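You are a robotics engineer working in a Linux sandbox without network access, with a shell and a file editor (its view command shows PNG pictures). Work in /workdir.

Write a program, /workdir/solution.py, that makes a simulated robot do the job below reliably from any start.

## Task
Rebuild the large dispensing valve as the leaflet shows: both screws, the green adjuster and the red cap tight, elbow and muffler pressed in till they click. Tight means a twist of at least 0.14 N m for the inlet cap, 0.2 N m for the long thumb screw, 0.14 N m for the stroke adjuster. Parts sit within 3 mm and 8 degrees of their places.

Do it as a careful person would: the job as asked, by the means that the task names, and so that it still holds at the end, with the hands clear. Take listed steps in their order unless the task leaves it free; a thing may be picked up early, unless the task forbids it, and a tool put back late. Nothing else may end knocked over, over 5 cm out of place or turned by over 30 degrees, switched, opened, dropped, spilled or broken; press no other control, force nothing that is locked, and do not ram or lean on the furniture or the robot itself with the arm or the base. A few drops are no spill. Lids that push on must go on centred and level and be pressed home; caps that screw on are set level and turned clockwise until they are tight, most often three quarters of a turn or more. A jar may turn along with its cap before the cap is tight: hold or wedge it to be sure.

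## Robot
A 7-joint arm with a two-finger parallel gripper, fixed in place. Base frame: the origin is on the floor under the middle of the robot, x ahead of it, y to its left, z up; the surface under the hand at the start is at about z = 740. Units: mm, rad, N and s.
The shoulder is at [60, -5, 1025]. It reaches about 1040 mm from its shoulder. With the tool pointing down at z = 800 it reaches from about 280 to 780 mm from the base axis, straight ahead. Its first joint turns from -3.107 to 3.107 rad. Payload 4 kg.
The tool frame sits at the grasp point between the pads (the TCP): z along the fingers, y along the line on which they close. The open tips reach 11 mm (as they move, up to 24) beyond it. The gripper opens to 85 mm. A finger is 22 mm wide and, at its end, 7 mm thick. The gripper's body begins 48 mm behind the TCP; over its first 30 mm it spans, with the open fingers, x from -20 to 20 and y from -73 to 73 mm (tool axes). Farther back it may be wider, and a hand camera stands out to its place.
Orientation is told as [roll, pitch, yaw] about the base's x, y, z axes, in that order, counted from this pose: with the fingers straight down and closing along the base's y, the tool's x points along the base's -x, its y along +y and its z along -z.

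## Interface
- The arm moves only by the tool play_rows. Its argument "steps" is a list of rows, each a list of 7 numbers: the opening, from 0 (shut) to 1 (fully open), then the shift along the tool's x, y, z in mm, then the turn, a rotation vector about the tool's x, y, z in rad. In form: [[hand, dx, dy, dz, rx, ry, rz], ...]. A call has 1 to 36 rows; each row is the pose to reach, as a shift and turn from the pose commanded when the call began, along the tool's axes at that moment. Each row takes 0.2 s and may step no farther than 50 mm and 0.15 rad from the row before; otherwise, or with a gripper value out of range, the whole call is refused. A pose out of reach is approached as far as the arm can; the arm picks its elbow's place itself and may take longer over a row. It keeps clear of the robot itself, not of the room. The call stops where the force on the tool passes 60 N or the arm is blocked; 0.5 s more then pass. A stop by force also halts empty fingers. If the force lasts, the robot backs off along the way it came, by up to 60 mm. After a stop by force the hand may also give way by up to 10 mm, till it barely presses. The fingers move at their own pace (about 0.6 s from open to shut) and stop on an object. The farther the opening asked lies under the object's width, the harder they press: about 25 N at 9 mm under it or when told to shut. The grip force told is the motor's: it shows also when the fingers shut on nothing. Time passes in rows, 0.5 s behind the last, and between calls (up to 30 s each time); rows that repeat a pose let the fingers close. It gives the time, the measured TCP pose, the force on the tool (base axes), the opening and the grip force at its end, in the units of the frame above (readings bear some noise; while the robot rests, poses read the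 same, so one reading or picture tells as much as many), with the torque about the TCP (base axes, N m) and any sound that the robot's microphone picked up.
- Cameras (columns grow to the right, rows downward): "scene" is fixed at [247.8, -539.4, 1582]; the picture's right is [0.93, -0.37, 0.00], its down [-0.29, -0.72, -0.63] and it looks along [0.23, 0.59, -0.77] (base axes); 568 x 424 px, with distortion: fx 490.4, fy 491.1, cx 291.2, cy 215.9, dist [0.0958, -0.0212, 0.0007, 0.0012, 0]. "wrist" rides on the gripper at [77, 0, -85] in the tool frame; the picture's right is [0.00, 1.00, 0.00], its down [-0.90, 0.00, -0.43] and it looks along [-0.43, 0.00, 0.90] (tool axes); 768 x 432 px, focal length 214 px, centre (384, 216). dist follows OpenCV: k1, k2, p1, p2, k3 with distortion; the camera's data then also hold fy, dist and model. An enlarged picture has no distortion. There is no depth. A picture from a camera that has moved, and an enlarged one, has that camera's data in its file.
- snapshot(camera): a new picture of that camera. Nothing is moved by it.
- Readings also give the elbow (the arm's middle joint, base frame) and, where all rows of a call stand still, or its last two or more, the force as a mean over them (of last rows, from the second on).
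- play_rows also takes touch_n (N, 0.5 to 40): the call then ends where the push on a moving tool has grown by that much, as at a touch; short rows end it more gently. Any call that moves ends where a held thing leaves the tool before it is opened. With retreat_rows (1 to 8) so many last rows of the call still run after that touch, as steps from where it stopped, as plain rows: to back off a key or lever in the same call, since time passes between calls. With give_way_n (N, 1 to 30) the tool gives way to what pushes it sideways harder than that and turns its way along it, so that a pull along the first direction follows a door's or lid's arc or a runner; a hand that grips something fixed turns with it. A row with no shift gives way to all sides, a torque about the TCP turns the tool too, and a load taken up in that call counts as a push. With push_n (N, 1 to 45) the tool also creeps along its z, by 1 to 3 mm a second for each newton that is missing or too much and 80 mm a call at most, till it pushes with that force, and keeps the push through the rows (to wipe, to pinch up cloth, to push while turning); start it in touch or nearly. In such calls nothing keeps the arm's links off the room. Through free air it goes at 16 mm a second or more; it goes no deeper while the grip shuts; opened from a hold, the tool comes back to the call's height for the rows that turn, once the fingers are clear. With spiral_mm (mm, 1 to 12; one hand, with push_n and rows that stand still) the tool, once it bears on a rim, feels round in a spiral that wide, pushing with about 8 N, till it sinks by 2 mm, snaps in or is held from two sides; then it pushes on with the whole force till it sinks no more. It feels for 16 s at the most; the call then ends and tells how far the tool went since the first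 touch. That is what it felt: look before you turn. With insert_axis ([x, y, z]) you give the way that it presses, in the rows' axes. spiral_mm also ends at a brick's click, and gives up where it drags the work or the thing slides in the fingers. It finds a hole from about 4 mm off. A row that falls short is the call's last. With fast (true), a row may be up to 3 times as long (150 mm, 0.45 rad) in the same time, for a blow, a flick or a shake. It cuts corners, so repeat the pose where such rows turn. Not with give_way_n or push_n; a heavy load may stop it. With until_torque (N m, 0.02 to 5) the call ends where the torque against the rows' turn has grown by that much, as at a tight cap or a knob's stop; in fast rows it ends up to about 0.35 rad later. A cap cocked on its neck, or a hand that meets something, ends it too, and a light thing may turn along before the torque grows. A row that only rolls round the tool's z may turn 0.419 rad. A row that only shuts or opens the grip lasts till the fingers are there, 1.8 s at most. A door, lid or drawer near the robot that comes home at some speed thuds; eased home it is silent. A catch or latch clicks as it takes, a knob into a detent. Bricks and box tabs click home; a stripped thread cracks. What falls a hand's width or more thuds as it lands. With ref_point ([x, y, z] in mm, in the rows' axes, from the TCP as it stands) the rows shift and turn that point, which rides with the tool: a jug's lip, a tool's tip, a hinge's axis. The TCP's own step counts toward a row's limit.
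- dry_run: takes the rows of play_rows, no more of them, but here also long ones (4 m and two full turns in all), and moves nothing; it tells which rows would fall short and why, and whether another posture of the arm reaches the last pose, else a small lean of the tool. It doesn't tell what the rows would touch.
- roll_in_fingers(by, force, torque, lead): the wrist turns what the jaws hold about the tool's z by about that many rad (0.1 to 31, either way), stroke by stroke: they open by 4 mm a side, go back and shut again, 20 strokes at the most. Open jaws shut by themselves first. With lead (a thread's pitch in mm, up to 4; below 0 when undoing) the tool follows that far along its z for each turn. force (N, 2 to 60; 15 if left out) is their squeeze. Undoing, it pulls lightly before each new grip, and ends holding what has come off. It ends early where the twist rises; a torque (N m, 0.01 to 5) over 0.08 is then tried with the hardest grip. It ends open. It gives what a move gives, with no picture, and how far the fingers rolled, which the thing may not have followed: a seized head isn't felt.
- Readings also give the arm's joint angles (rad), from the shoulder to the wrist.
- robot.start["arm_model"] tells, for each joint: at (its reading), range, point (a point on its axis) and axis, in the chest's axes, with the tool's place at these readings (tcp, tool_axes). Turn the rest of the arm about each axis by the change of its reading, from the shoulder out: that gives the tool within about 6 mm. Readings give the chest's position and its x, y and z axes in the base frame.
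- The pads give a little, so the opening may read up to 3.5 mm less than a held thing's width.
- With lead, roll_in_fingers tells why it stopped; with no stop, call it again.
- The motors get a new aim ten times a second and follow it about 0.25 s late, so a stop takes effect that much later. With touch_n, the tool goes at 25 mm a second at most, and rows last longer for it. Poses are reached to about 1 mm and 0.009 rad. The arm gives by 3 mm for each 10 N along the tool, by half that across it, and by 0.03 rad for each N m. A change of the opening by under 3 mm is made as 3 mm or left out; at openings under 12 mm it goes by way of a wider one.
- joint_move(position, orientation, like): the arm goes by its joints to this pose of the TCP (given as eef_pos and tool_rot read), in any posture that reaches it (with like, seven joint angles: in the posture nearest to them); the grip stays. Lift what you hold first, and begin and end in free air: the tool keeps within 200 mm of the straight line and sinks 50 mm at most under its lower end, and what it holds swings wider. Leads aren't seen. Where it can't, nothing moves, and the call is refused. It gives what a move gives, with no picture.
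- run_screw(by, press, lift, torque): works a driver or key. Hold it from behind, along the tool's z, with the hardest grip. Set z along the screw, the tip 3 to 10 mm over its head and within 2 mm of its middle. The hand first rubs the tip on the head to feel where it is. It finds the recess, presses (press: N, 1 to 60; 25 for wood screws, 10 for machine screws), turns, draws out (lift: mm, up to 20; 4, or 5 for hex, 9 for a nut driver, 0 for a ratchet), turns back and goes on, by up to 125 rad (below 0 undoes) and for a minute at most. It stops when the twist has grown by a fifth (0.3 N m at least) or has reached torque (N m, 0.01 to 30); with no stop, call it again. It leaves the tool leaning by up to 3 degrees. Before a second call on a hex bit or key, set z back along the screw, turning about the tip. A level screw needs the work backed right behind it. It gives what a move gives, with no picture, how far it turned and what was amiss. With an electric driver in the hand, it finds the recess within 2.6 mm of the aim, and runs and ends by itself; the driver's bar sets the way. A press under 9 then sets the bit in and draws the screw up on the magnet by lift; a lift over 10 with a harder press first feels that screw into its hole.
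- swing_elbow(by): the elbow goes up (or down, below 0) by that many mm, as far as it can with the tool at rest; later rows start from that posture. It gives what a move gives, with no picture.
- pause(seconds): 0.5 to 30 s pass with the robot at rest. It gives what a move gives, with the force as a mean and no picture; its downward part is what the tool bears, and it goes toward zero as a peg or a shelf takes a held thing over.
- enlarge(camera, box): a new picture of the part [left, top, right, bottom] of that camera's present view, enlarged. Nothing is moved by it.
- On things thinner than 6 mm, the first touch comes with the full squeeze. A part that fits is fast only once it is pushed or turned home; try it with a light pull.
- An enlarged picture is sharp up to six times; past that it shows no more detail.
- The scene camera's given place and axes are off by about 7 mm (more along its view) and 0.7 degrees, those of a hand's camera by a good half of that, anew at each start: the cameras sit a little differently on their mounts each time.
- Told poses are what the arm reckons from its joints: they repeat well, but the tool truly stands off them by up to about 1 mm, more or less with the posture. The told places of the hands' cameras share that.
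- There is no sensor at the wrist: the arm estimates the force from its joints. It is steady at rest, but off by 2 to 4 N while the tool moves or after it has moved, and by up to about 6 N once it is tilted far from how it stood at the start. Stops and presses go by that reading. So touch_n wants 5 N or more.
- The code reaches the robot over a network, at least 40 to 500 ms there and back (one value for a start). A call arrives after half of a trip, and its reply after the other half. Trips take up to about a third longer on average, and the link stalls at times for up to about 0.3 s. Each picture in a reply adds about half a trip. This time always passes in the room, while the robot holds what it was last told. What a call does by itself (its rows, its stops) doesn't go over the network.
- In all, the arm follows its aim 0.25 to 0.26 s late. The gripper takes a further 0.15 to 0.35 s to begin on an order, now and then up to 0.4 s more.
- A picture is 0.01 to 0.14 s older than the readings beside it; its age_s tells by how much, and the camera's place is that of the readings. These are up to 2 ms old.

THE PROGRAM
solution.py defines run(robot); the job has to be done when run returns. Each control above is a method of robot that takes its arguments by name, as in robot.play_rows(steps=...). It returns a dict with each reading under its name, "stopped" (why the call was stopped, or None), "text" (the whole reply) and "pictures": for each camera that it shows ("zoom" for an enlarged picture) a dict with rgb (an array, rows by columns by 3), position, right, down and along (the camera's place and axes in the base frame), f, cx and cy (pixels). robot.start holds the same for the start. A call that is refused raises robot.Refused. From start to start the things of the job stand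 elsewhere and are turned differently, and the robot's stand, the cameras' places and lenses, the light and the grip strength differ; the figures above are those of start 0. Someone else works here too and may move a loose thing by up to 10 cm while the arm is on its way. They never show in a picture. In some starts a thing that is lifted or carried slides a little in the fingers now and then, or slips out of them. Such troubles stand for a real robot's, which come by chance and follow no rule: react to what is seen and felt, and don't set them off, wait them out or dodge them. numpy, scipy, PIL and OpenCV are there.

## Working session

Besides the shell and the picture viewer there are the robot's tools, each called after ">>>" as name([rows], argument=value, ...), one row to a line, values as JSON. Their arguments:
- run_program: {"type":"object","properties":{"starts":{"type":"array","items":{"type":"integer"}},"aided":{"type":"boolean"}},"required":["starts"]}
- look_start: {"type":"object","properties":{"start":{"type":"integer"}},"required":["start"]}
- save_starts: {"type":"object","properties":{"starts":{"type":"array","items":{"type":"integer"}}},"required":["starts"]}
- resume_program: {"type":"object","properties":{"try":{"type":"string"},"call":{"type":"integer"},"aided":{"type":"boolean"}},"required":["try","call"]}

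Start 0 reads:
time_s: 0.0
eef_pos: [441.8, -127.6, 1094.0]
tool_rot: [0.0, -0.002, 0.002]
contact_force: [0.0, 0.0, 0.0]
ft_torque: [0.0, 0.0, 0.0]
gripper_width: 85.3
finger_force: 0.2
joint angles: [0.002, 0.218, 0.424, 1.471, -0.089, 1.47, -2.719]
elbow: [153.0, -5.9, 1435.0]
chest position: [-0.0, -0.2, 1024.9]
chest axes: [[1.0, 0.0004, 0.0], [-0.0004, 1.0, 0.0], [0.0, 0.0, 1.0]]
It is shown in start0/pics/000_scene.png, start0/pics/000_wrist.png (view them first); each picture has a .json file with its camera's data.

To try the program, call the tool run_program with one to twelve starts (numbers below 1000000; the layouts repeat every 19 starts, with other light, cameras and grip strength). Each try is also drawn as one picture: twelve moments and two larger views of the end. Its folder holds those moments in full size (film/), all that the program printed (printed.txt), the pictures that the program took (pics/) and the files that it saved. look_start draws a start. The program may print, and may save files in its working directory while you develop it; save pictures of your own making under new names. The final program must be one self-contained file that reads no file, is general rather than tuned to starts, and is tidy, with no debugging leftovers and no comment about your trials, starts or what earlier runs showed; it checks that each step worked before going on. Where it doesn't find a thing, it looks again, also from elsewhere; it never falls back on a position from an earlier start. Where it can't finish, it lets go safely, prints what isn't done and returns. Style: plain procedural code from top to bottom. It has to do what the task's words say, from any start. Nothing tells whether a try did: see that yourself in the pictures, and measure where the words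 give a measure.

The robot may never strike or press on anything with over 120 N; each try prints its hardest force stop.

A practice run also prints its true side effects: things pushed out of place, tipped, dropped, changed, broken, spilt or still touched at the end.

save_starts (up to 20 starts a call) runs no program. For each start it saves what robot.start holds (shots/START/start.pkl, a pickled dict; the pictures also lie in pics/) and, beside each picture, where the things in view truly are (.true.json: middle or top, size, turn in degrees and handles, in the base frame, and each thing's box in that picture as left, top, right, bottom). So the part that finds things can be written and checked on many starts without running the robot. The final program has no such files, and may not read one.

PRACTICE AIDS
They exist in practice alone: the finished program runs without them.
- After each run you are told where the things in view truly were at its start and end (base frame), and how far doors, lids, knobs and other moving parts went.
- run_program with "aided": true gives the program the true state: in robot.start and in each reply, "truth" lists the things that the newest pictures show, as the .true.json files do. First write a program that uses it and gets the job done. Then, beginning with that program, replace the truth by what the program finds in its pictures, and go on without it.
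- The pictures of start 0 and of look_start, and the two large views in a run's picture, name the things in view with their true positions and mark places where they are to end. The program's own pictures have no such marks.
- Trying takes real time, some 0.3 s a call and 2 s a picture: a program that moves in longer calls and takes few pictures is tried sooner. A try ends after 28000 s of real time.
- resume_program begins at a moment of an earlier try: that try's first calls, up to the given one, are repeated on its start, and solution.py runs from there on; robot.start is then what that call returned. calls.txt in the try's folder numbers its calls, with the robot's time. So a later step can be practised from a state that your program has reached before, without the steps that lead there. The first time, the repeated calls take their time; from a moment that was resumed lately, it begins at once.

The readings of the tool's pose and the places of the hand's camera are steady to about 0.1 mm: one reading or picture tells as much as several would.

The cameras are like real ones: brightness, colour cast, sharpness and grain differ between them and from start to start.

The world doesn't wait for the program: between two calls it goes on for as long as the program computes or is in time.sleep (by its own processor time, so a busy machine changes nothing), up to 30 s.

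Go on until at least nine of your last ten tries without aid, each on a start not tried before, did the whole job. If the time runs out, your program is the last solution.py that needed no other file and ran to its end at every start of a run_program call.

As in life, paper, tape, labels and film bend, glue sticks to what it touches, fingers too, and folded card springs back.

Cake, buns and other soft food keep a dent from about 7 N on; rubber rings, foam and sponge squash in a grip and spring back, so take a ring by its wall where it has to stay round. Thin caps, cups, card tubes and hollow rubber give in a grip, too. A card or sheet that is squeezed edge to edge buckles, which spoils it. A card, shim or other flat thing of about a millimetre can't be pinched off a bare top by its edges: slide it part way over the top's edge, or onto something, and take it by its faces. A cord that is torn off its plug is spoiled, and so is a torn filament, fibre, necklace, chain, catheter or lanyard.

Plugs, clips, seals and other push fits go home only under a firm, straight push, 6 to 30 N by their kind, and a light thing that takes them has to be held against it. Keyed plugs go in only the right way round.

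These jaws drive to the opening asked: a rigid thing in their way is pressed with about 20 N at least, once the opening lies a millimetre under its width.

```bash
cd /workdir; ls -laR . | head -50; cat start0/pics/*.json; nproc; free -g; python3 --version; pip list 2>/dev/null | head -50
```

```text
.:
total 16
drwxr-xr-x  4 agent agent 4096 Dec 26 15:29 .
drwxr-xr-x 22 root  root  4096 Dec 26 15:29 ..
drwxr-xr-x  2 agent agent 4096 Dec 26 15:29 pics
drwxr-xr-x  3 agent agent 4096 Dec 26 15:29 start0

./pics:
total 8
drwxr-xr-x 2 agent agent 4096 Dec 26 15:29 .
drwxr-xr-x 4 agent agent 4096 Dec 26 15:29 ..

./start0:
total 12
drwxr-xr-x 3 agent agent 4096 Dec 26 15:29 .
drwxr-xr-x 4 agent agent 4096 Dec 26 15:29 ..
drwxr-xr-x 2 agent agent 4096 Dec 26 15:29 pics

./start0/pics:
total 940
drwxr-xr-x 2 agent agent   4096 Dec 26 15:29 .
drwxr-xr-x 3 agent agent   4096 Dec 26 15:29 ..
-rw-r--r-- 1 agent agent    274 Jan  1  1970 000_scene.json
-rw-r--r-- 1 agent agent 401167 Jan  1  1970 000_scene.png
-rw-r--r-- 1 agent agent    194 Jan  1  1970 000_wrist.json
-rw-r--r-- 1 agent agent 543220 Jan  1  1970 000_wrist.png
{"position": [247.8, -539.4, 1582.0], "right": [0.9292, -0.3696, 0.0], "down": [-0.2857, -0.7183, -0.6344], "along": [0.2345, 0.5895, -0.773], "f": 490.4, "cx": 291.2, "cy": 215.9, "fy": 491.1, "dist": [0.0958, -0.0212, 0.0007, 0.0012, 0], "model": "radial", "age_s": 0.099}{"position": [365.0, -127.5, 1179.1], "right": [-0.0008, 1.0, 0.0016], "down": [0.9025, 0.0001, 0.4308], "along": [0.4308, 0.0018, -0.9025], "f": 214.2, "cx": 384.0, "cy": 216.0, "age_s": 0.117}2
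               total        used        free      shared  buff/cache   available
Mem:               3           0           3           0           0           3
Swap:              0           0           0
Python 3.13.15
```

View /workdir/start0/pics/000_scene.png

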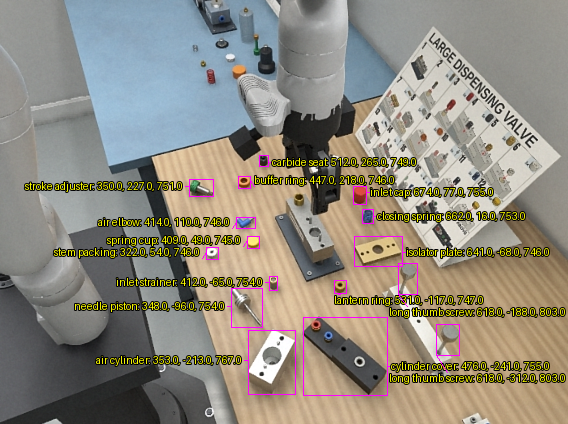

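View /workdir/start0/pics/000_wrist.png

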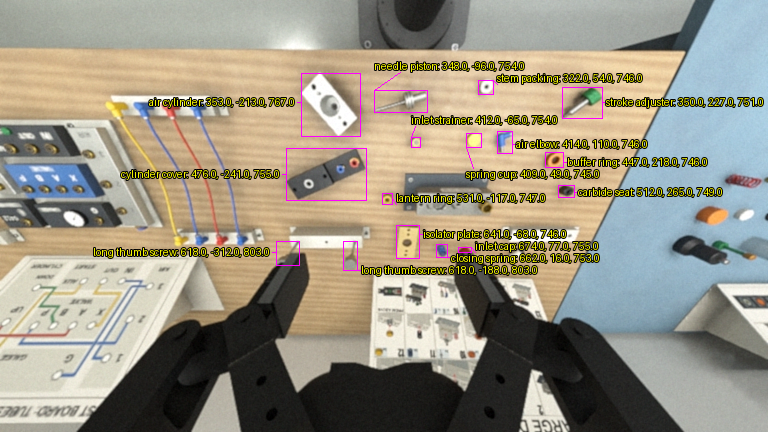

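>>> save_starts(starts=[0,1,2,3,4,5,6,7,8,9,10,11,12,13,14,15,16,17,18])

```text
shots/0: start.pkl, pics/000_scene.true.json, pics/000_wrist.true.json
shots/1: start.pkl, pics/000_scene.true.json, pics/000_wrist.true.json
shots/2: start.pkl, pics/000_scene.true.json, pics/000_wrist.true.json
shots/3: start.pkl, pics/000_scene.true.json, pics/000_wrist.true.json
shots/4: start.pkl, pics/000_scene.true.json, pics/000_wrist.true.json
shots/5: start.pkl, pics/000_scene.true.json, pics/000_wrist.true.json
shots/6: start.pkl, pics/000_scene.true.json, pics/000_wrist.true.json
shots/7: start.pkl, pics/000_scene.true.json, pics/000_wrist.true.json
shots/8: start.pkl, pics/000_scene.true.json, pics/000_wrist.true.json
shots/9: start.pkl, pics/000_scene.true.json, pics/000_wrist.true.json
shots/10: start.pkl, pics/000_scene.true.json, pics/000_wrist.true.json
shots/11: start.pkl, pics/000_scene.true.json, pics/000_wrist.true.json
shots/12: start.pkl, pics/000_scene.true.json, pics/000_wrist.true.json
shots/13: start.pkl, pics/000_scene.true.json, pics/000_wrist.true.json
shots/14: start.pkl, pics/000_scene.true.json, pics/000_wrist.true.json
shots/15: start.pkl, pics/000_scene.true.json, pics/000_wrist.true.json
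shots/16: start.pkl, pics/000_scene.true.json, pics/000_wrist.true.json
shots/17: start.pkl, pics/000_scene.true.json, pics/000_wrist.true.json
shots/18: start.pkl, pics/000_scene.true.json, pics/000_wrist.true.json
```

```bash
cd /workdir; ls -R shots | head -30; cat shots/0/pics/*.true.json; python3 -c "
import numpy, scipy, cv2, PIL; print(numpy.__version__, scipy.__version__, cv2.__version__, PIL.__version__)"; python3 -c "import matplotlib; print(matplotlib.__version__)"; python3 -c "import torch"; python3 -c "import sklearn"; which gcc g++ cc
```

```text
shots:
0
1
10
11
12
13
14
15
16
17
18
2
3
4
5
6
7
8
9

shots/0:
pics
start.pkl

shots/0/pics:
000_scene.json
000_scene.png
000_scene.true.json
000_wrist.json
{"time_s": 0.0, "things": [{"name": "carbide seat", "centre": [512.0, 265.0, 749.0], "size": [21.0, 21.0, 18.0], "yaw": -171.0, "tilt": 0, "foot_top_z": [740.0, 758.0], "box": [259, 155, 268, 166]}, {"name": "lantern ring", "centre": [531.0, -117.0, 747.0], "size": [21.0, 21.0, 15.0], "yaw": -157.0, "tilt": 0, "foot_top_z": [740.0, 755.0], "box": [334, 280, 346, 293]}, {"name": "stem packing", "centre": [322.0, 54.0, 746.0], "size": [21.0, 21.0, 12.0], "yaw": 122.0, "tilt": 0, "foot_top_z": [740.0, 752.0], "box": [206, 247, 218, 259]}, {"name": "isolator plate", "centre": [641.0, -68.0, 746.0], "size": [84.0, 44.0, 12.0], "yaw": -3.0, "tilt": 0, "foot_top_z": [740.0, 752.0], "box": [354, 236, 402, 266]}, {"name": "air cylinder", "centre": [353.0, -213.0, 767.0], "size": [84.0, 44.0, 54.0], "yaw": 40.0, "tilt": 0, "foot_top_z": [740.0, 794.0], "box": [248, 330, 295, 394]}, {"name": "buffer ring", "centre": [447.0, 218.0, 746.0], "size": [28.0, 28.0, 12.0], "yaw": 150.0, "tilt": 0, "foot_top_z": [740.0, 752.0], "box": [238, 176, 250, 188]}, {"name": "closing spring",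 "centre": [662.0, 16.0, 753.0], "size": [20.0, 20.0, 26.0], "yaw": -165.0, "tilt": 0, "foot_top_z": [740.0, 766.0], "box": [362, 209, 373, 223]}, {"name": "spring cup", "centre": [409.0, 49.0, 745.0], "size": [25.0, 25.0, 11.0], "yaw": -129.0, "tilt": 0, "foot_top_z": [740.0, 751.0], "box": [247, 236, 259, 248]}, {"name": "cylinder cover", "centre": [476.0, -241.0, 755.0], "size": [154.0, 44.0, 31.0], "yaw": 113.0, "tilt": 0, "foot_top_z": [740.0, 771.0], "box": [303, 317, 387, 395]}, {"name": "inlet strainer", "centre": [412.0, -65.0, 754.0], "size": [15.0, 15.0, 28.0], "yaw": 67.0, "tilt": 0, "foot_top_z": [740.0, 768.0], "box": [269, 276, 277, 290]}, {"name": "needle piston", "centre": [348.0, -96.0, 754.0], "size": [29.0, 29.0, 94.0], "yaw": -165.0, "tilt": 90, "foot_top_z": [740.0, 769.0], "box": [231, 288, 262, 327]}, {"name": "inlet cap", "centre": [674.0, 77.0, 755.0], "size": [28.0, 28.0, 30.0], "yaw": 119.0, "tilt": 0, "foot_top_z": [740.0, 770.0], "box": [353, 186, 366, 204]}, {"name": "long thumb screw", "centre": [618.0, -188.0, 803.0], "size": [25.0, 25.0, 119.0], "yaw": -90.0, "tilt": 0, "foot_top_z": [744.0, 863.0], "box": [398, 263, 417, 294]}, {"name": "long thumb screw", "centre": [618.0, -312.0, 803.0], "size": [25.0, 25.0, 119.0], "yaw": -90.0, "tilt": 0, "foot_top_z": [744.0, 863.0], "box": [436, 324, 459, 355]}, {"name": "stroke adjuster", "centre": [350.0, 227.0, 751.0], "size": [28.0, 28.0, 52.0], "yaw": -41.0, "tilt": 76, "foot_top_z": [731.0, 771.0], "box": [189, 179, 213, 196]}, {"name": "air elbow", "centre": [414.0, 110.0, 746.0], "size": [13.0, 26.0, 37.0], "yaw": 109.0, "tilt": 90, "foot_top_z": [739.0, 753.0], "box": [236, 217, 255, 228]}]}{"time_s": 0.0, "things": [{"name": "carbide seat", "centre": [512.0, 265.0, 749.0], "size": [21.0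, 21.0, 18.0], "yaw": -171.0, "tilt": 0, "foot_top_z": [740.0, 758.0], "box": [558, 185, 574, 197]}, {"name": "lantern ring", "centre": [531.0, -117.0, 747.0], "size": [21.0, 21.0, 15.0], "yaw": -157.0, "tilt": 0, "foot_top_z": [740.0, 755.0], "box": [382, 193, 392, 204]}, {"name": "stem packing", "centre": [322.0, 54.0, 746.0], "size": [21.0, 21.0, 12.0], "yaw": 122.0, "tilt": 0, "foot_top_z": [740.0, 752.0], "box": [478, 80, 493, 94]}, {"name": "isolator plate", "centre": [641.0, -68.0, 746.0], "size": [84.0, 44.0, 12.0], "yaw": -3.0, "tilt": 0, "foot_top_z": [740.0, 752.0], "box": [396, 225, 419, 258]}, {"name": "air cylinder", "centre": [353.0, -213.0, 767.0], "size": [84.0, 44.0, 54.0], "yaw": 40.0, "tilt": 0, "foot_top_z": [740.0, 794.0], "box": [301, 73, 360, 136]}, {"name": "buffer ring", "centre": [447.0, 218.0, 746.0], "size": [28.0, 28.0, 12.0], "yaw": 150.0, "tilt": 0, "foot_top_z": [740.0, 752.0], "box": [545, 152, 563, 167]}, {"name": "closing spring", "centre": [662.0, 16.0, 753.0], "size": [20.0, 20.0, 26.0], "yaw": -165.0, "tilt": 0, "foot_top_z": [740.0, 766.0], "box": [436, 244, 447, 257]}, {"name": "spring cup", "centre": [409.0, 49.0, 745.0], "size": [25.0, 25.0, 11.0], "yaw": -129.0, "tilt": 0, "foot_top_z": [740.0, 751.0], "box": [466, 133, 481, 147]}, {"name": "cylinder cover", "centre": [476.0, -241.0, 755.0], "size": [154.0, 44.0, 31.0], "yaw": 113.0, "tilt": 0, "foot_top_z": [740.0, 771.0], "box": [286, 148, 366, 200]}, {"name": "inlet strainer", "centre": [412.0, -65.0, 754.0], "size": [15.0, 15.0, 28.0], "yaw": 67.0, "tilt": 0, "foot_top_z": [740.0, 768.0], "box": [411, 137, 420, 147]}, {"name": "needle piston", "centre": [348.0, -96.0, 754.0], "size": [29.0, 29.0, 94.0], "yaw": -165.0, "tilt": 90, "foot_top_z": [740.0, 769.0], "box": [374, 90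, 427, 112]}, {"name": "inlet cap", "centre": [674.0, 77.0, 755.0], "size": [28.0, 28.0, 30.0], "yaw": 119.0, "tilt": 0, "foot_top_z": [740.0, 770.0], "box": [458, 247, 471, 252]}, {"name": "long thumb screw", "centre": [618.0, -188.0, 803.0], "size": [25.0, 25.0, 119.0], "yaw": -90.0, "tilt": 0, "foot_top_z": [744.0, 863.0], "box": [343, 241, 357, 270]}, {"name": "long thumb screw", "centre": [618.0, -312.0, 803.0], "size": [25.0, 25.0, 119.0], "yaw": -90.0, "tilt": 0, "foot_top_z": [744.0, 863.0], "box": [276, 241, 299, 265]}, {"name": "stroke adjuster", "centre": [350.0, 227.0, 751.0], "size": [28.0, 28.0, 52.0], "yaw": -41.0, "tilt": 76, "foot_top_z": [731.0, 771.0], "box": [562, 87, 602, 118]}, {"name": "air elbow", "centre": [414.0, 110.0, 746.0], "size": [13.0, 26.0, 37.0], "yaw": 109.0, "tilt": 90, "foot_top_z": [739.0, 753.0], "box": [497, 131, 512, 153]}]}2.3.5 1.16.1 4.12.0 12.3.0Traceback (most recent call last):
  File "<string>", line 1, in <module>
    import matplotlib; print(matplotlib.__version__)
    ^^^^^^^^^^^^^^^^^
ModuleNotFoundError: No module named 'matplotlib'
Traceback (most recent call last):
  File "<string>", line 1, in <module>
    import torch
ModuleNotFoundError: No module named 'torch'
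Traceback (most recent call last):
  File "<string>", line 1, in <module>
    import sklearn
ModuleNotFoundError: No module named 'sklearn'
which: no gcc in (/usr/local/sbin:/usr/local/bin:/usr/sbin:/usr/bin:/sbin:/bin)
which: no g++ in (/usr/local/sbin:/usr/local/bin:/usr/sbin:/usr/bin:/sbin:/bin)
which: no cc in (/usr/local/sbin:/usr/local/bin:/usr/sbin:/usr/bin:/sbin:/bin)
```

```bash
cd /workdir; python3 -c "
import pickle, numpy as np
s=pickle.load(open('shots/0/start.pkl','rb'))
for k,v in s.items():
    if k=='pictures':
        for c,p in v.items():
            print(c,{a:(b.shape if hasattr(b,'shape') and np.ndim(b)>1 else b) for a,b in p.items()})
    else: print(k,':',v)
"
cat > solution.py <<'EOF'
import numpy as np
from PIL import Image
def run(robot):
    r = robot.enlarge(camera="scene", box=[350,20,568,270])
    print(r["text"])
    p = r["pictures"]["zoom"]
    print({a:b for a,b in p.items() if a!='rgb'}, p['rgb'].shape)
    r = robot.enlarge(camera="scene", box=[370,30,490,150])
    r = robot.enlarge(camera="scene", box=[440,70,560,190])
    r = robot.enlarge(camera="scene", box=[350,120,470,240])
    r = robot.enlarge(camera="scene", box=[400,150,520,270])
    r = robot.enlarge(camera="scene", box=[260,170,380,290])
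    r = robot.enlarge(camera="wrist", box=[390,150,518,222])
    p = r["pictures"]["zoom"]
    print({a:b for a,b in p.items() if a!='rgb'}, p['rgb'].shape)
EOF
```

```text
stopped : None
text : time_s: 0.0
eef_pos: [441.8, -127.6, 1094.0]
tool_rot: [0.0, -0.002, 0.002]
contact_force: [0.0, 0.0, 0.0]
ft_torque: [0.0, 0.0, 0.0]
gripper_width: 85.3
finger_force: 0.2
joint angles: [0.002, 0.218, 0.424, 1.471, -0.089, 1.47, -2.719]
elbow: [153.0, -5.9, 1435.0]
chest position: [-0.0, -0.2, 1024.9]
chest axes: [[1.0, 0.0004, 0.0], [-0.0004, 1.0, 0.0], [0.0, 0.0, 1.0]]
time_s : 0.0
eef_pos : [441.8, -127.6, 1094.0]
tool_rot : [0.0, -0.002, 0.002]
contact_force : [0.0, 0.0, 0.0]
ft_torque : [0.0, 0.0, 0.0]
gripper_width : 85.3
finger_force : 0.2
joint angles : [0.002, 0.218, 0.424, 1.471, -0.089, 1.47, -2.719]
elbow : [153.0, -5.9, 1435.0]
chest position : [-0.0, -0.2, 1024.9]
chest axes : [[1.0, 0.0004, 0.0], [-0.0004, 1.0, 0.0], [0.0, 0.0, 1.0]]
scene {'position': array([ 247.8, -539.4, 1582. ]), 'right': array([ 0.9292, -0.3696,  0.    ]), 'down': array([-0.2857, -0.7183, -0.6344]), 'along': array([ 0.2345,  0.5895, -0.773 ]), 'f': 490.4, 'cx': 291.2, 'cy': 215.9, 'fy': 491.1, 'dist': array([ 0.0958, -0.0212,  0.0007,  0.0012,  0.    ]), 'model': 'radial', 'age_s': 0.099, 'rgb': (424, 568, 3)}
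wrist {'position': array([ 365. , -127.5, 1179.1]), 'right': array([-8.0e-04,  1.0e+00,  1.6e-03]), 'down': array([9.025e-01, 1.000e-04, 4.308e-01]), 'along': array([ 0.4308,  0.0018, -0.9025]), 'f': 214.2, 'cx': 384.0, 'cy': 216.0, 'age_s': 0.117, 'rgb': (432, 768, 3)}
arm_model : {'at': [0.0014, 0.21729, 0.42324, 1.47201, -0.08919, 1.47027, -2.71905], 'range': [[-3.05433, 3.05433], [-2.19911, 2.19911], [-3.05433, 3.05433], [0.03491, 2.53073], [-3.05433, 3.05433], [-2.04204, 2.04204], [-3.05433, 3.05433]], 'point': [[60.0, 0.0, -128.4], [60.0, -5.4, 0.0], [105.4, -11.7, 205.4], [153.3, -5.8, 410.3], [345.0, -84.9, 389.0], [441.3, -127.9, 378.5], [441.5, -127.8, 211.1]], 'axis': [[0.0, 0.0, 1.0], [-0.0014, 1.0, 0.0], [-0.2156, -0.0003, -0.9765], [0.3998, 0.9123, -0.0886], [-0.9078, 0.4075, 0.0993], [0.4095, 0.9123, 0.0001], [-0.001, 0.0004, 1.0]], 'slides': [False, False, False, False, False, False, False], 'tcp': [441.7, -127.9, 69.0], 'tool_axes': [[-1.0, -0.0006, -0.001], [-0.0006, 1.0, -0.0004], [0.001, -0.0004, -1.0]]}
```

>>> run_program(starts=[0])

```text
start 0: the program ran to its end; ended at 2 s after 7 calls; force stops 0; side effects: none; picture: runs/002_start0/film.png
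truly, at the start (base frame, mm): carbide seat middle [512.0, 265.0, 749.0], turned -171.0 degrees; lantern ring middle [531.0, -117.0, 747.0], turned -157.0 degrees; stem packing middle [322.0, 54.0, 746.0], turned 122.0 degrees; isolator plate middle [641.0, -68.0, 746.0], turned -3.0 degrees; air cylinder middle [353.0, -213.0, 767.0], turned 40.0 degrees; buffer ring middle [447.0, 218.0, 746.0], turned 150.0 degrees; closing spring middle [662.0, 16.0, 753.0], turned -165.0 degrees; spring cup middle [409.0, 49.0, 745.0], turned -129.0 degrees; cylinder cover middle [476.0, -241.0, 755.0], turned 113.0 degrees; inlet strainer middle [412.0, -65.0, 754.0], turned 67.0 degrees; needle piston middle [348.0, -96.0, 754.0], turned -165.0 degrees; inlet cap middle [674.0, 77.0, 755.0], turned 119.0 degrees; long thumb screw middle [618.0, -188.0, 803.0], turned -90.0 degrees; long thumb screw middle [618.0, -312.0, 803.0], turned -90.0 degrees; stroke adjuster middle [350.0, 227.0, 751.0], turned -41.0 degrees; air elbow middle [414.0, 110.0, 746.0], turned 109.0 degrees
truly, at the end (base frame, mm): carbide seat middle [512.0, 265.0, 749.0], turned -171.0 degrees; lantern ring middle [531.0, -117.0, 747.0], turned -157.0 degrees; stem packing middle [322.0, 54.0, 746.0], turned 122.0 degrees; isolator plate middle [641.0, -68.0, 746.0], turned -3.0 degrees; air cylinder middle [353.0, -213.0, 767.0], turned 40.0 degrees; buffer ring middle [447.0, 218.0, 746.0], turned 150.0 degrees; closing spring middle [662.0, 16.0, 753.0], turned -165.0 degrees; spring cup middle [409.0, 49.0, 745.0], turned -129.0 degrees; cylinder cover middle [476.0, -241.0, 755.0], turned 113.0 degrees; inlet strainer middle [412.0, -65.0, 754.0], turned 67.0 degrees; needle piston middle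 [348.0, -96.0, 754.0], turned -165.0 degrees; inlet cap middle [674.0, 77.0, 755.0], turned 119.0 degrees; long thumb screw middle [618.0, -188.0, 803.0], turned -90.0 degrees; long thumb screw middle [618.0, -312.0, 803.0], turned -90.0 degrees; stroke adjuster middle [350.0, 227.0, 751.0], turned -41.0 degrees; air elbow middle [414.0, 110.0, 746.0], turned 109.0 degrees
1.71 times; it has an f, cx and cy of its own
{'position': array([ 247.8, -539.4, 1582. ]), 'right': array([ 0.9292, -0.3696,  0.    ]), 'down': array([-0.2857, -0.7183, -0.6344]), 'along': array([ 0.2345,  0.5895, -0.773 ]), 'f': 837.9, 'cx': 77.0, 'cy': 329.1, 'age_s': 0.122} (421, 568, 3)
{'position': array([ 364.9, -127.6, 1179.1]), 'right': array([-4.0e-04,  1.0e+00,  1.7e-03]), 'down': array([ 9.024e-01, -3.000e-04,  4.308e-01]), 'along': array([ 0.4308,  0.0016, -0.9024]), 'f': 1285.1, 'cx': -36.0, 'cy': 396.0, 'age_s': 0.089} (432, 768, 3)
```

```bash
cd /workdir; ls -R runs/002_start0; cat runs/002_start0/calls.txt
cat > mont.py <<'EOF'
import sys
from PIL import Image
def mont(files,out,cols=2,scale=1.0):
    ims=[Image.open(f).convert('RGB') for f in files]
    w=max(i.width for i in ims); h=max(i.height for i in ims)
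    w=int(w*scale);h=int(h*scale)
    rows=(len(ims)+cols-1)//cols
    M=Image.new('RGB',(w*cols,h*rows))
    for k,i in enumerate(ims):
        M.paste(i.resize((int(i.width*scale),int(i.height*scale)),Image.LANCZOS),((k%cols)*w,(k//cols)*h))
    M.save(out)
if __name__=='__main__':
    mont(sys.argv[4:],sys.argv[1],int(sys.argv[2]),float(sys.argv[3]))
EOF
mkdir -p v; python3 mont.py v/a.png 2 1.6 runs/002_start0/pics/00[2345]*.png
```

```text
runs/002_start0:
calls.txt
film
film.png
pics
printed.txt
solution.py

runs/002_start0/film:
00_0s.png
01_0s.png
02_0s.png
03_0s.png
04_0s.png
05_0s.png
06_2s.png
07_2s.png
08_2s.png
09_2s.png
10_2s.png
11_2s.png

runs/002_start0/pics:
000_scene.json
000_scene.png
000_wrist.json
000_wrist.png
001_zoom.json
001_zoom.png
002_zoom.json
002_zoom.png
003_zoom.json
003_zoom.png
004_zoom.json
004_zoom.png
005_zoom.json
005_zoom.png
006_zoom.json
006_zoom.png
007_zoom.json
007_zoom.png
1 0.1 s enlarge
2 0.3 s enlarge
3 0.6 s enlarge
4 0.8 s enlarge
5 1.1 s enlarge
6 1.3 s enlarge
7 1.5 s enlarge
```

View /workdir/v/a.png

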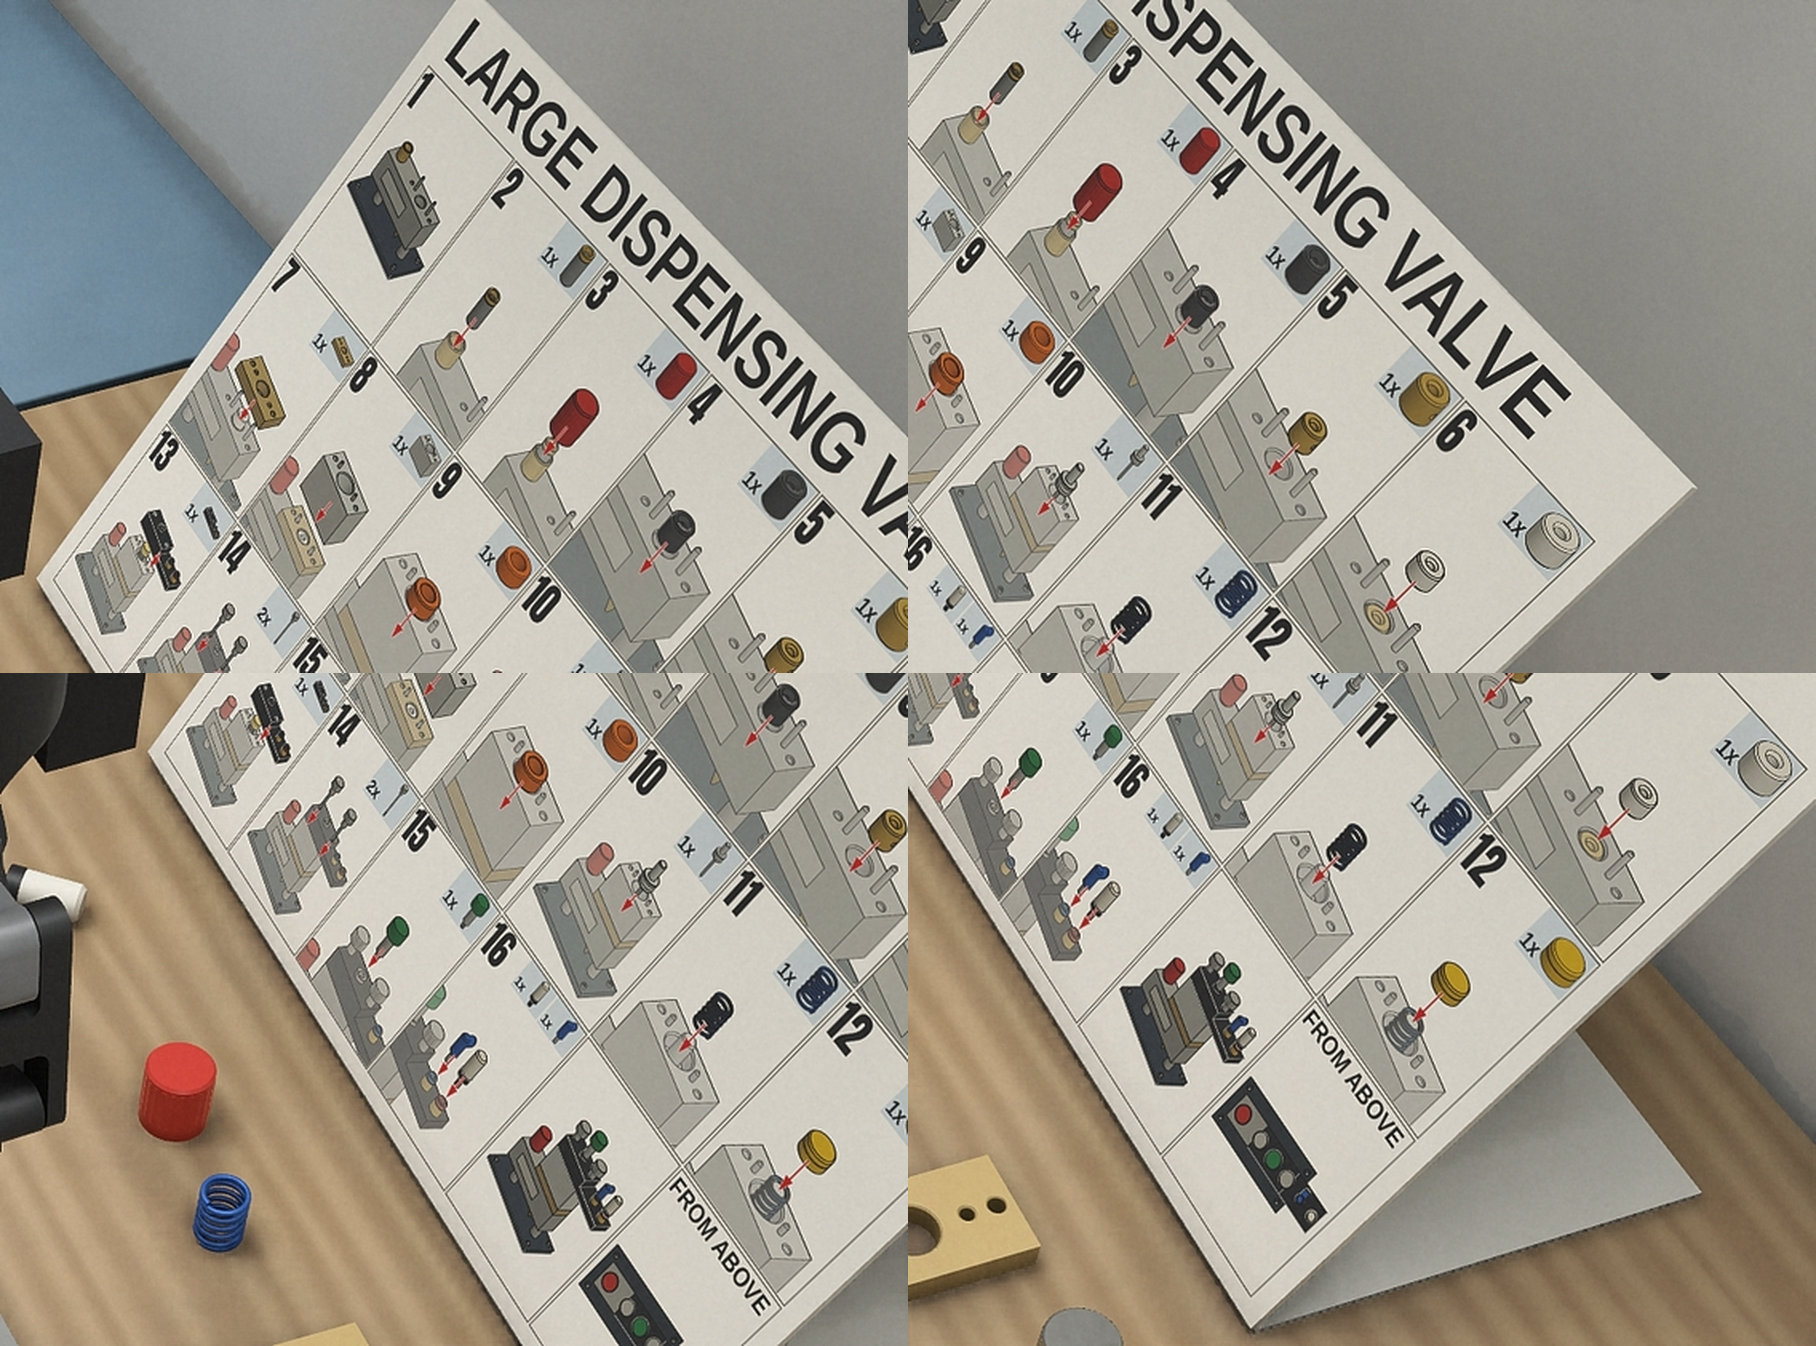

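View /workdir/runs/002_start0/film.png

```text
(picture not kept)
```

```bash
cd /workdir; python3 mont.py v/a.png 3 1.1 shots/{0,1,2,3,4,5,6,7,8}/pics/000_scene.png; python3 mont.py v/b.png 3 1.1 shots/{9,10,11,12,13,14,15,16,17,18}/pics/000_scene.png
python3 - <<'EOF'
import json,pickle
import numpy as np
T={}
for s in range(19):
    d={}
    for c in ('scene','wrist'):
        for t in json.load(open(f'shots/{s}/pics/000_{c}.true.json'))['things']:
            d[(t['name'],tuple(t['centre']))]=t
    st=pickle.load(open(f'shots/{s}/start.pkl','rb'))
    print(s,st['eef_pos'],st['tool_rot'],st['chest position'],st['pictures']['scene']['position'],st['pictures']['wrist']['f'],len(d))
    for t in d.values(): T.setdefault(t['name'],[]).append((s,t))
for n,l in T.items():
    print(n,l[0][1]['size'])
    print('  ',' '.join(f"{s}:({t['centre'][0]:.0f},{t['centre'][1]:.0f},{t['centre'][2]:.0f},y{t['yaw']:.0f},t{t['tilt']})" for s,t in l))
EOF
```

```text
0 [441.8, -127.6, 1094.0] [0.0, -0.002, 0.002] [-0.0, -0.2, 1024.9] [ 247.8 -539.4 1582. ] 214.2 16
1 [479.8, -255.2, 1017.9] [0.0, 0.0, 0.002] [0.0, -0.0, 1025.0] [ 262.7  640.3 1639.1] 214.2 16
2 [418.5, 85.4, 1117.5] [0.001, -0.002, 0.0] [-0.0, 0.1, 1024.8] [ 253.  -732.  1406.4] 214.2 16
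3 [470.2, -272.5, 1021.0] [0.0, 0.0, 0.0] [0.1, -0.0, 1025.0] [ 109.1  528.7 1699.2] 214.2 16
4 [266.0, 375.2, 1062.1] [0.0, 0.0, 0.0] [0.1, 0.1, 1024.7] [ 138.2 -718.7 1805.3] 214.2 16
5 [343.3, 305.7, 1096.8] [0.0, 0.0, 0.0] [0.1, -0.1, 1024.6] [ -86.7  515.4 1495. ] 214.2 16
6 [425.2, 176.5, 1084.5] [0.0, 0.0, 0.0] [-0.0, 0.1, 1024.8] [  91.8  722.2 1491. ] 214.2 16
7 [400.5, 178.4, 1082.5] [0.0, 0.0, 0.0] [-0.1, 0.2, 1024.8] [ -13.   471.2 1435.8] 214.2 16
8 [443.2, 121.1, 1094.5] [0.0, 0.002, 0.002] [0.0, 0.1, 1024.8] [  27.2  440.5 1586.6] 214.2 16
9 [485.8, 242.7, 1075.5] [-0.002, 0.0, 0.002] [-0.1, -0.0, 1024.6] [ 120.2 -786.  1870.7] 214.2 16
10 [251.7, 280.3, 1110.0] [0.0, -0.001, 0.0] [0.1, 0.1, 1024.9] [ -64.6 -493.1 1502.4] 214.2 16
11 [396.1, 136.1, 1036.1] [0.0, 0.0, 0.0] [0.0, 0.1, 1024.8] [ 109.4 -350.5 1641.8] 214.2 16
12 [398.8, 228.9, 1126.5] [0.0, 0.0, 0.0] [0.0, -0.1, 1024.7] [-143.4 -561.  1888.7] 214.2 16
13 [454.5, 71.5, 1110.4] [0.0, 0.001, 0.0] [0.0, 0.1, 1025.0] [ 260.9  748.9 1410.1] 214.2 16
14 [468.3, 275.9, 1034.7] [0.002, 0.0, 0.002] [-0.1, -0.0, 1024.8] [ 137.6 -567.9 1508.2] 214.2 16
15 [469.2, 126.2, 1052.7] [0.001, 0.0, 0.002] [0.0, 0.1, 1024.8] [ 281.8 -501.7 1479.7] 214.2 16
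16 [503.5, 19.7, 1051.1] [0.0, -0.001, 0.002] [-0.2, 0.1, 1024.9] [ 435.8 -652.7 1550. ] 214.2 16
17 [240.3, 392.1, 1058.9] [0.0, 0.0, 0.0] [-0.0, 0.1, 1024.8] [ 237.5 -358.2 1640.3] 214.2 16
18 [449.1, -306.1, 1056.5] [-0.002, 0.0, 0.0] [-0.1, -0.0, 1025.0] [ 249.   554.2 1964.9] 214.2 16
carbide seat [21.0, 21.0, 18.0]
   0:(512,265,749,y-171,t0) 1:(449,313,749,y-85,t0) 2:(688,340,749,y-142,t0) 3:(623,314,749,y153,t0) 4:(466,156,749,y54,t0) 5:(395,256,749,y-99,t0) 6:(591,189,749,y87,t0) 7:(650,-33,749,y69,t0) 8:(328,-18,749,y13,t0) 9:(738,-35,749,y67,t0) 10:(404,-22,749,y-5,t0) 11:(370,82,749,y80,t0) 12:(513,146,749,y-102,t0) 13:(669,324,749,y-86,t0) 14:(378,7,749,y99,t0) 15:(663,398,749,y-104,t0) 16:(470,84,749,y-30,t0) 17:(411,178,749,y-120,t0) 18:(576,172,749,y172,t0)
lantern ring [21.0, 21.0, 15.0]
   0:(531,-117,747,y-157,t0) 1:(517,474,747,y150,t0) 2:(424,248,747,y7,t0) 3:(369,185,747,y179,t0) 4:(566,286,747,y129,t0) 5:(511,-165,747,y155,t0) 6:(672,366,747,y-95,t0) 7:(459,-121,747,y-144,t0) 8:(430,167,747,y98,t0) 9:(470,-23,747,y88,t0) 10:(716,382,747,y-124,t0) 11:(323,16,747,y-11,t0) 12:(460,75,747,y-25,t0) 13:(517,267,747,y-56,t0) 14:(611,230,747,y160,t0) 15:(626,258,747,y109,t0) 16:(726,150,747,y84,t0) 17:(534,341,747,y95,t0) 18:(528,-56,747,y-120,t0)
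stem packing [21.0, 21.0, 12.0]
   0:(322,54,746,y122,t0) 1:(666,468,746,y11,t0) 2:(497,283,746,y-69,t0) 3:(347,74,746,y-54,t0) 4:(835,378,746,y-114,t0) 5:(348,205,746,y-90,t0) 6:(391,354,746,y-69,t0) 7:(427,65,746,y-178,t0) 8:(330,-60,746,y178,t0) 9:(543,150,746,y-172,t0) 10:(464,281,746,y58,t0) 11:(491,318,746,y-16,t0) 12:(617,71,746,y-124,t0) 13:(497,96,746,y3,t0) 14:(719,130,746,y138,t0) 15:(834,400,746,y177,t0) 16:(534,209,746,y58,t0) 17:(482,373,746,y7,t0) 18:(551,264,746,y172,t0)
isolator plate [84.0, 44.0, 12.0]
   0:(641,-68,746,y-3,t0) 1:(448,-234,746,y-88,t0) 2:(357,81,746,y174,t0) 3:(614,-60,746,y-131,t0) 4:(451,-90,746,y-32,t0) 5:(716,-344,746,y12,t0) 6:(311,77,746,y34,t0) 7:(421,-302,746,y50,t0) 8:(649,72,746,y141,t0) 9:(440,-376,746,y143,t0) 10:(408,66,746,y-136,t0) 11:(347,-132,746,y-122,t0) 12:(404,-62,746,y40,t0) 13:(464,-93,746,y104,t0) 14:(557,-294,746,y-92,t0) 15:(874,-148,746,y100,t0) 16:(533,-277,746,y-81,t0) 17:(621,85,746,y-72,t0) 18:(544,-172,746,y102,t0)
air cylinder [84.0, 44.0, 54.0]
   0:(353,-213,767,y40,t0) 1:(493,-24,767,y76,t0) 2:(517,-289,767,y162,t0) 3:(439,-127,767,y-175,t0) 4:(592,-207,767,y170,t0) 5:(355,-209,767,y32,t0) 6:(472,-128,767,y151,t0) 7:(453,-402,767,y-3,t0) 8:(494,-375,767,y-47,t0) 9:(575,-407,767,y-63,t0) 10:(353,-152,767,y-145,t0) 11:(629,-22,767,y-34,t0) 12:(411,-381,767,y-136,t0) 13:(723,69,767,y2,t0) 14:(463,-321,767,y-139,t0) 15:(444,113,767,y48,t0) 16:(631,-246,767,y-106,t0) 17:(356,-72,767,y86,t0) 18:(559,-432,767,y-166,t0)
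buffer ring [28.0, 28.0, 12.0]
   0:(447,218,746,y150,t0) 1:(316,24,746,y42,t0) 2:(612,21,746,y-176,t0) 3:(744,349,746,y61,t0) 4:(681,73,746,y148,t0) 5:(583,125,746,y-142,t0) 6:(498,332,746,y54,t0) 7:(322,197,746,y-127,t0) 8:(321,196,746,y-161,t0) 9:(708,34,746,y53,t0) 10:(308,10,746,y-57,t0) 11:(350,289,746,y171,t0) 12:(630,-161,746,y-6,t0) 13:(622,331,746,y-174,t0) 14:(716,47,746,y-130,t0) 15:(725,163,746,y-44,t0) 16:(576,285,746,y-119,t0) 17:(332,204,746,y30,t0) 18:(591,129,746,y-124,t0)
closing spring [20.0, 20.0, 26.0]
   0:(662,16,753,y-165,t0) 1:(459,237,753,y-41,t0) 2:(447,59,753,y74,t0) 3:(390,118,753,y-127,t0) 4:(540,415,753,y-140,t0) 5:(461,320,753,y47,t0) 6:(414,271,753,y-175,t0) 7:(515,187,753,y138,t0) 8:(489,159,753,y121,t0) 9:(759,29,753,y-174,t0) 10:(510,181,753,y-94,t0) 11:(720,289,753,y-133,t0) 12:(664,-15,753,y89,t0) 13:(455,153,753,y164,t0) 14:(415,299,753,y-36,t0) 15:(497,359,753,y102,t0) 16:(640,225,753,y-24,t0) 17:(314,414,753,y4,t0) 18:(735,57,753,y-66,t0)
spring cup [25.0, 25.0, 11.0]
   0:(409,49,745,y-129,t0) 1:(377,385,745,y9,t0) 2:(397,201,745,y2,t0) 3:(360,288,745,y-118,t0) 4:(633,419,745,y94,t0) 5:(310,249,745,y-24,t0) 6:(265,258,745,y112,t0) 7:(450,-28,745,y132,t0) 8:(542,220,745,y71,t0) 9:(443,246,745,y-60,t0) 10:(361,283,745,y-156,t0) 11:(537,395,745,y-5,t0) 12:(412,188,745,y-173,t0) 13:(649,229,745,y-179,t0) 14:(532,130,745,y-177,t0) 15:(455,396,745,y83,t0) 16:(446,363,745,y172,t0) 17:(312,362,745,y-82,t0) 18:(530,54,745,y-41,t0)
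cylinder cover [154.0, 44.0, 31.0]
   0:(476,-241,755,y113,t0) 1:(376,149,755,y156,t0) 2:(432,-179,755,y150,t0) 3:(382,-253,755,y48,t0) 4:(566,-45,755,y-91,t0) 5:(393,-31,755,y-17,t0) 6:(450,-26,755,y-4,t0) 7:(333,63,755,y76,t0) 8:(455,-230,755,y-99,t0) 9:(592,-172,755,y154,t0) 10:(492,-247,755,y-123,t0) 11:(514,-123,755,y85,t0) 12:(555,-321,755,y51,t0) 13:(584,-78,755,y-128,t0) 14:(446,-102,755,y143,t0) 15:(587,-134,755,y-76,t0) 16:(492,-45,755,y-76,t0) 17:(449,-152,755,y-115,t0) 18:(730,-113,755,y-123,t0)
inlet strainer [15.0, 15.0, 28.0]
   0:(412,-65,754,y67,t0) 1:(669,22,754,y-155,t0) 2:(415,298,754,y-141,t0) 3:(300,40,754,y71,t0) 4:(612,336,754,y19,t0) 5:(600,80,754,y19,t0) 6:(509,229,754,y-150,t0) 7:(399,22,754,y-113,t0) 8:(569,315,754,y159,t0) 9:(606,190,754,y-6,t0) 10:(654,51,754,y-45,t0) 11:(571,-112,754,y23,t0) 12:(599,136,754,y-19,t0) 13:(472,314,754,y-40,t0) 14:(578,-118,754,y58,t0) 15:(667,242,754,y-69,t0) 16:(525,347,754,y-146,t0) 17:(439,90,754,y-86,t0) 18:(538,-14,754,y167,t0)
needle piston [29.0, 29.0, 94.0]
   0:(348,-96,754,y-165,t90) 1:(386,-15,754,y-170,t90) 2:(623,92,754,y128,t90) 3:(365,-403,754,y9,t90) 4:(475,62,754,y71,t90) 5:(537,-326,754,y162,t90) 6:(461,-274,754,y-79,t90) 7:(374,-169,754,y142,t90) 8:(511,-114,754,y90,t90) 9:(469,-225,754,y-5,t90) 10:(455,-87,754,y3,t90) 11:(400,-264,754,y-142,t90) 12:(472,-203,754,y-61,t90) 13:(437,-183,754,y170,t90) 14:(636,-23,754,y65,t90) 15:(711,115,755,y42,t90) 16:(626,-123,754,y64,t90) 17:(452,5,754,y-62,t90) 18:(446,-182,754,y169,t90)
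inlet cap [28.0, 28.0, 30.0]
   0:(674,77,755,y119,t0) 1:(456,406,755,y-165,t0) 2:(615,-77,755,y-146,t0) 3:(454,177,755,y135,t0) 4:(666,16,755,y-117,t0) 5:(683,-20,755,y178,t0) 6:(462,248,755,y167,t0) 7:(402,245,755,y-141,t0) 8:(399,83,755,y75,t0) 9:(596,136,755,y-130,t0) 10:(481,337,755,y170,t0) 11:(416,31,755,y-105,t0) 12:(503,234,755,y178,t0) 13:(596,283,755,y-83,t0) 14:(592,159,755,y10,t0) 15:(529,234,755,y-171,t0) 16:(704,17,755,y41,t0) 17:(629,210,755,y14,t0) 18:(428,-47,755,y-48,t0)
long thumb screw [25.0, 25.0, 119.0]
   0:(618,-188,803,y-90,t0) 0:(618,-312,803,y-90,t0) 1:(618,-38,803,y-90,t0) 1:(618,-162,803,y-90,t0) 2:(618,-188,803,y-90,t0) 2:(618,-312,803,y-90,t0) 3:(568,-188,803,y-90,t0) 3:(568,-312,803,y-90,t0) 4:(718,-38,803,y-90,t0) 4:(718,-162,803,y-90,t0) 5:(618,-188,803,y-90,t0) 5:(618,-312,803,y-90,t0) 6:(568,-88,803,y-90,t0) 6:(568,-212,803,y-90,t0) 7:(618,-188,803,y-90,t0) 7:(618,-312,803,y-90,t0) 8:(618,-188,803,y-90,t0) 8:(618,-312,803,y-90,t0) 9:(718,-238,803,y-90,t0) 9:(718,-362,803,y-90,t0) 10:(618,-138,803,y-90,t0) 10:(618,-262,803,y-90,t0) 11:(618,-138,803,y-90,t0) 11:(618,-262,803,y-90,t0) 12:(668,-238,803,y-90,t0) 12:(668,-362,803,y-90,t0) 13:(718,-88,803,y-90,t0) 13:(718,-212,803,y-90,t0) 14:(668,-188,803,y-90,t0) 14:(668,-312,803,y-90,t0) 15:(718,-88,803,y-90,t0) 15:(718,-212,803,y-90,t0) 16:(718,-138,803,y-90,t0) 16:(718,-262,803,y-90,t0) 17:(618,-38,803,y-90,t0) 17:(618,-162,803,y-90,t0) 18:(718,-238,803,y-90,t0) 18:(718,-362,803,y-90,t0)
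stroke adjuster [28.0, 28.0, 52.0]
   0:(350,227,751,y-41,t76) 1:(397,242,750,y-138,t76) 2:(493,153,751,y-162,t76) 3:(537,16,751,y-67,t76) 4:(489,313,751,y131,t76) 5:(627,18,751,y90,t76) 6:(632,89,751,y62,t76) 7:(461,127,751,y114,t76) 8:(453,272,751,y84,t76) 9:(472,309,751,y-170,t76) 10:(653,108,751,y-143,t76) 11:(565,270,751,y-160,t76) 12:(615,323,751,y61,t76) 13:(699,160,751,y-21,t76) 14:(707,204,751,y40,t76) 15:(407,257,751,y-121,t76) 16:(770,217,751,y136,t76) 17:(399,333,751,y-139,t76) 18:(630,114,751,y-23,t76)
air elbow [13.0, 26.0, 37.0]
   0:(414,110,746,y109,t90) 1:(665,158,746,y-73,t90) 2:(399,141,746,y-27,t90) 3:(450,297,746,y-24,t90) 4:(719,223,746,y31,t90) 5:(416,58,746,y-20,t90) 6:(331,424,746,y-50,t90) 7:(532,240,746,y-9,t90) 8:(556,98,746,y-97,t90) 9:(773,110,746,y-100,t90) 10:(554,356,746,y-133,t90) 11:(674,158,746,y-62,t90) 12:(453,245,746,y-34,t90) 13:(776,345,746,y168,t90) 14:(484,13,746,y-151,t90) 15:(561,13,749,y145,t90) 16:(739,411,746,y-30,t90) 17:(683,371,746,y-15,t90) 18:(498,203,746,y148,t90)
```

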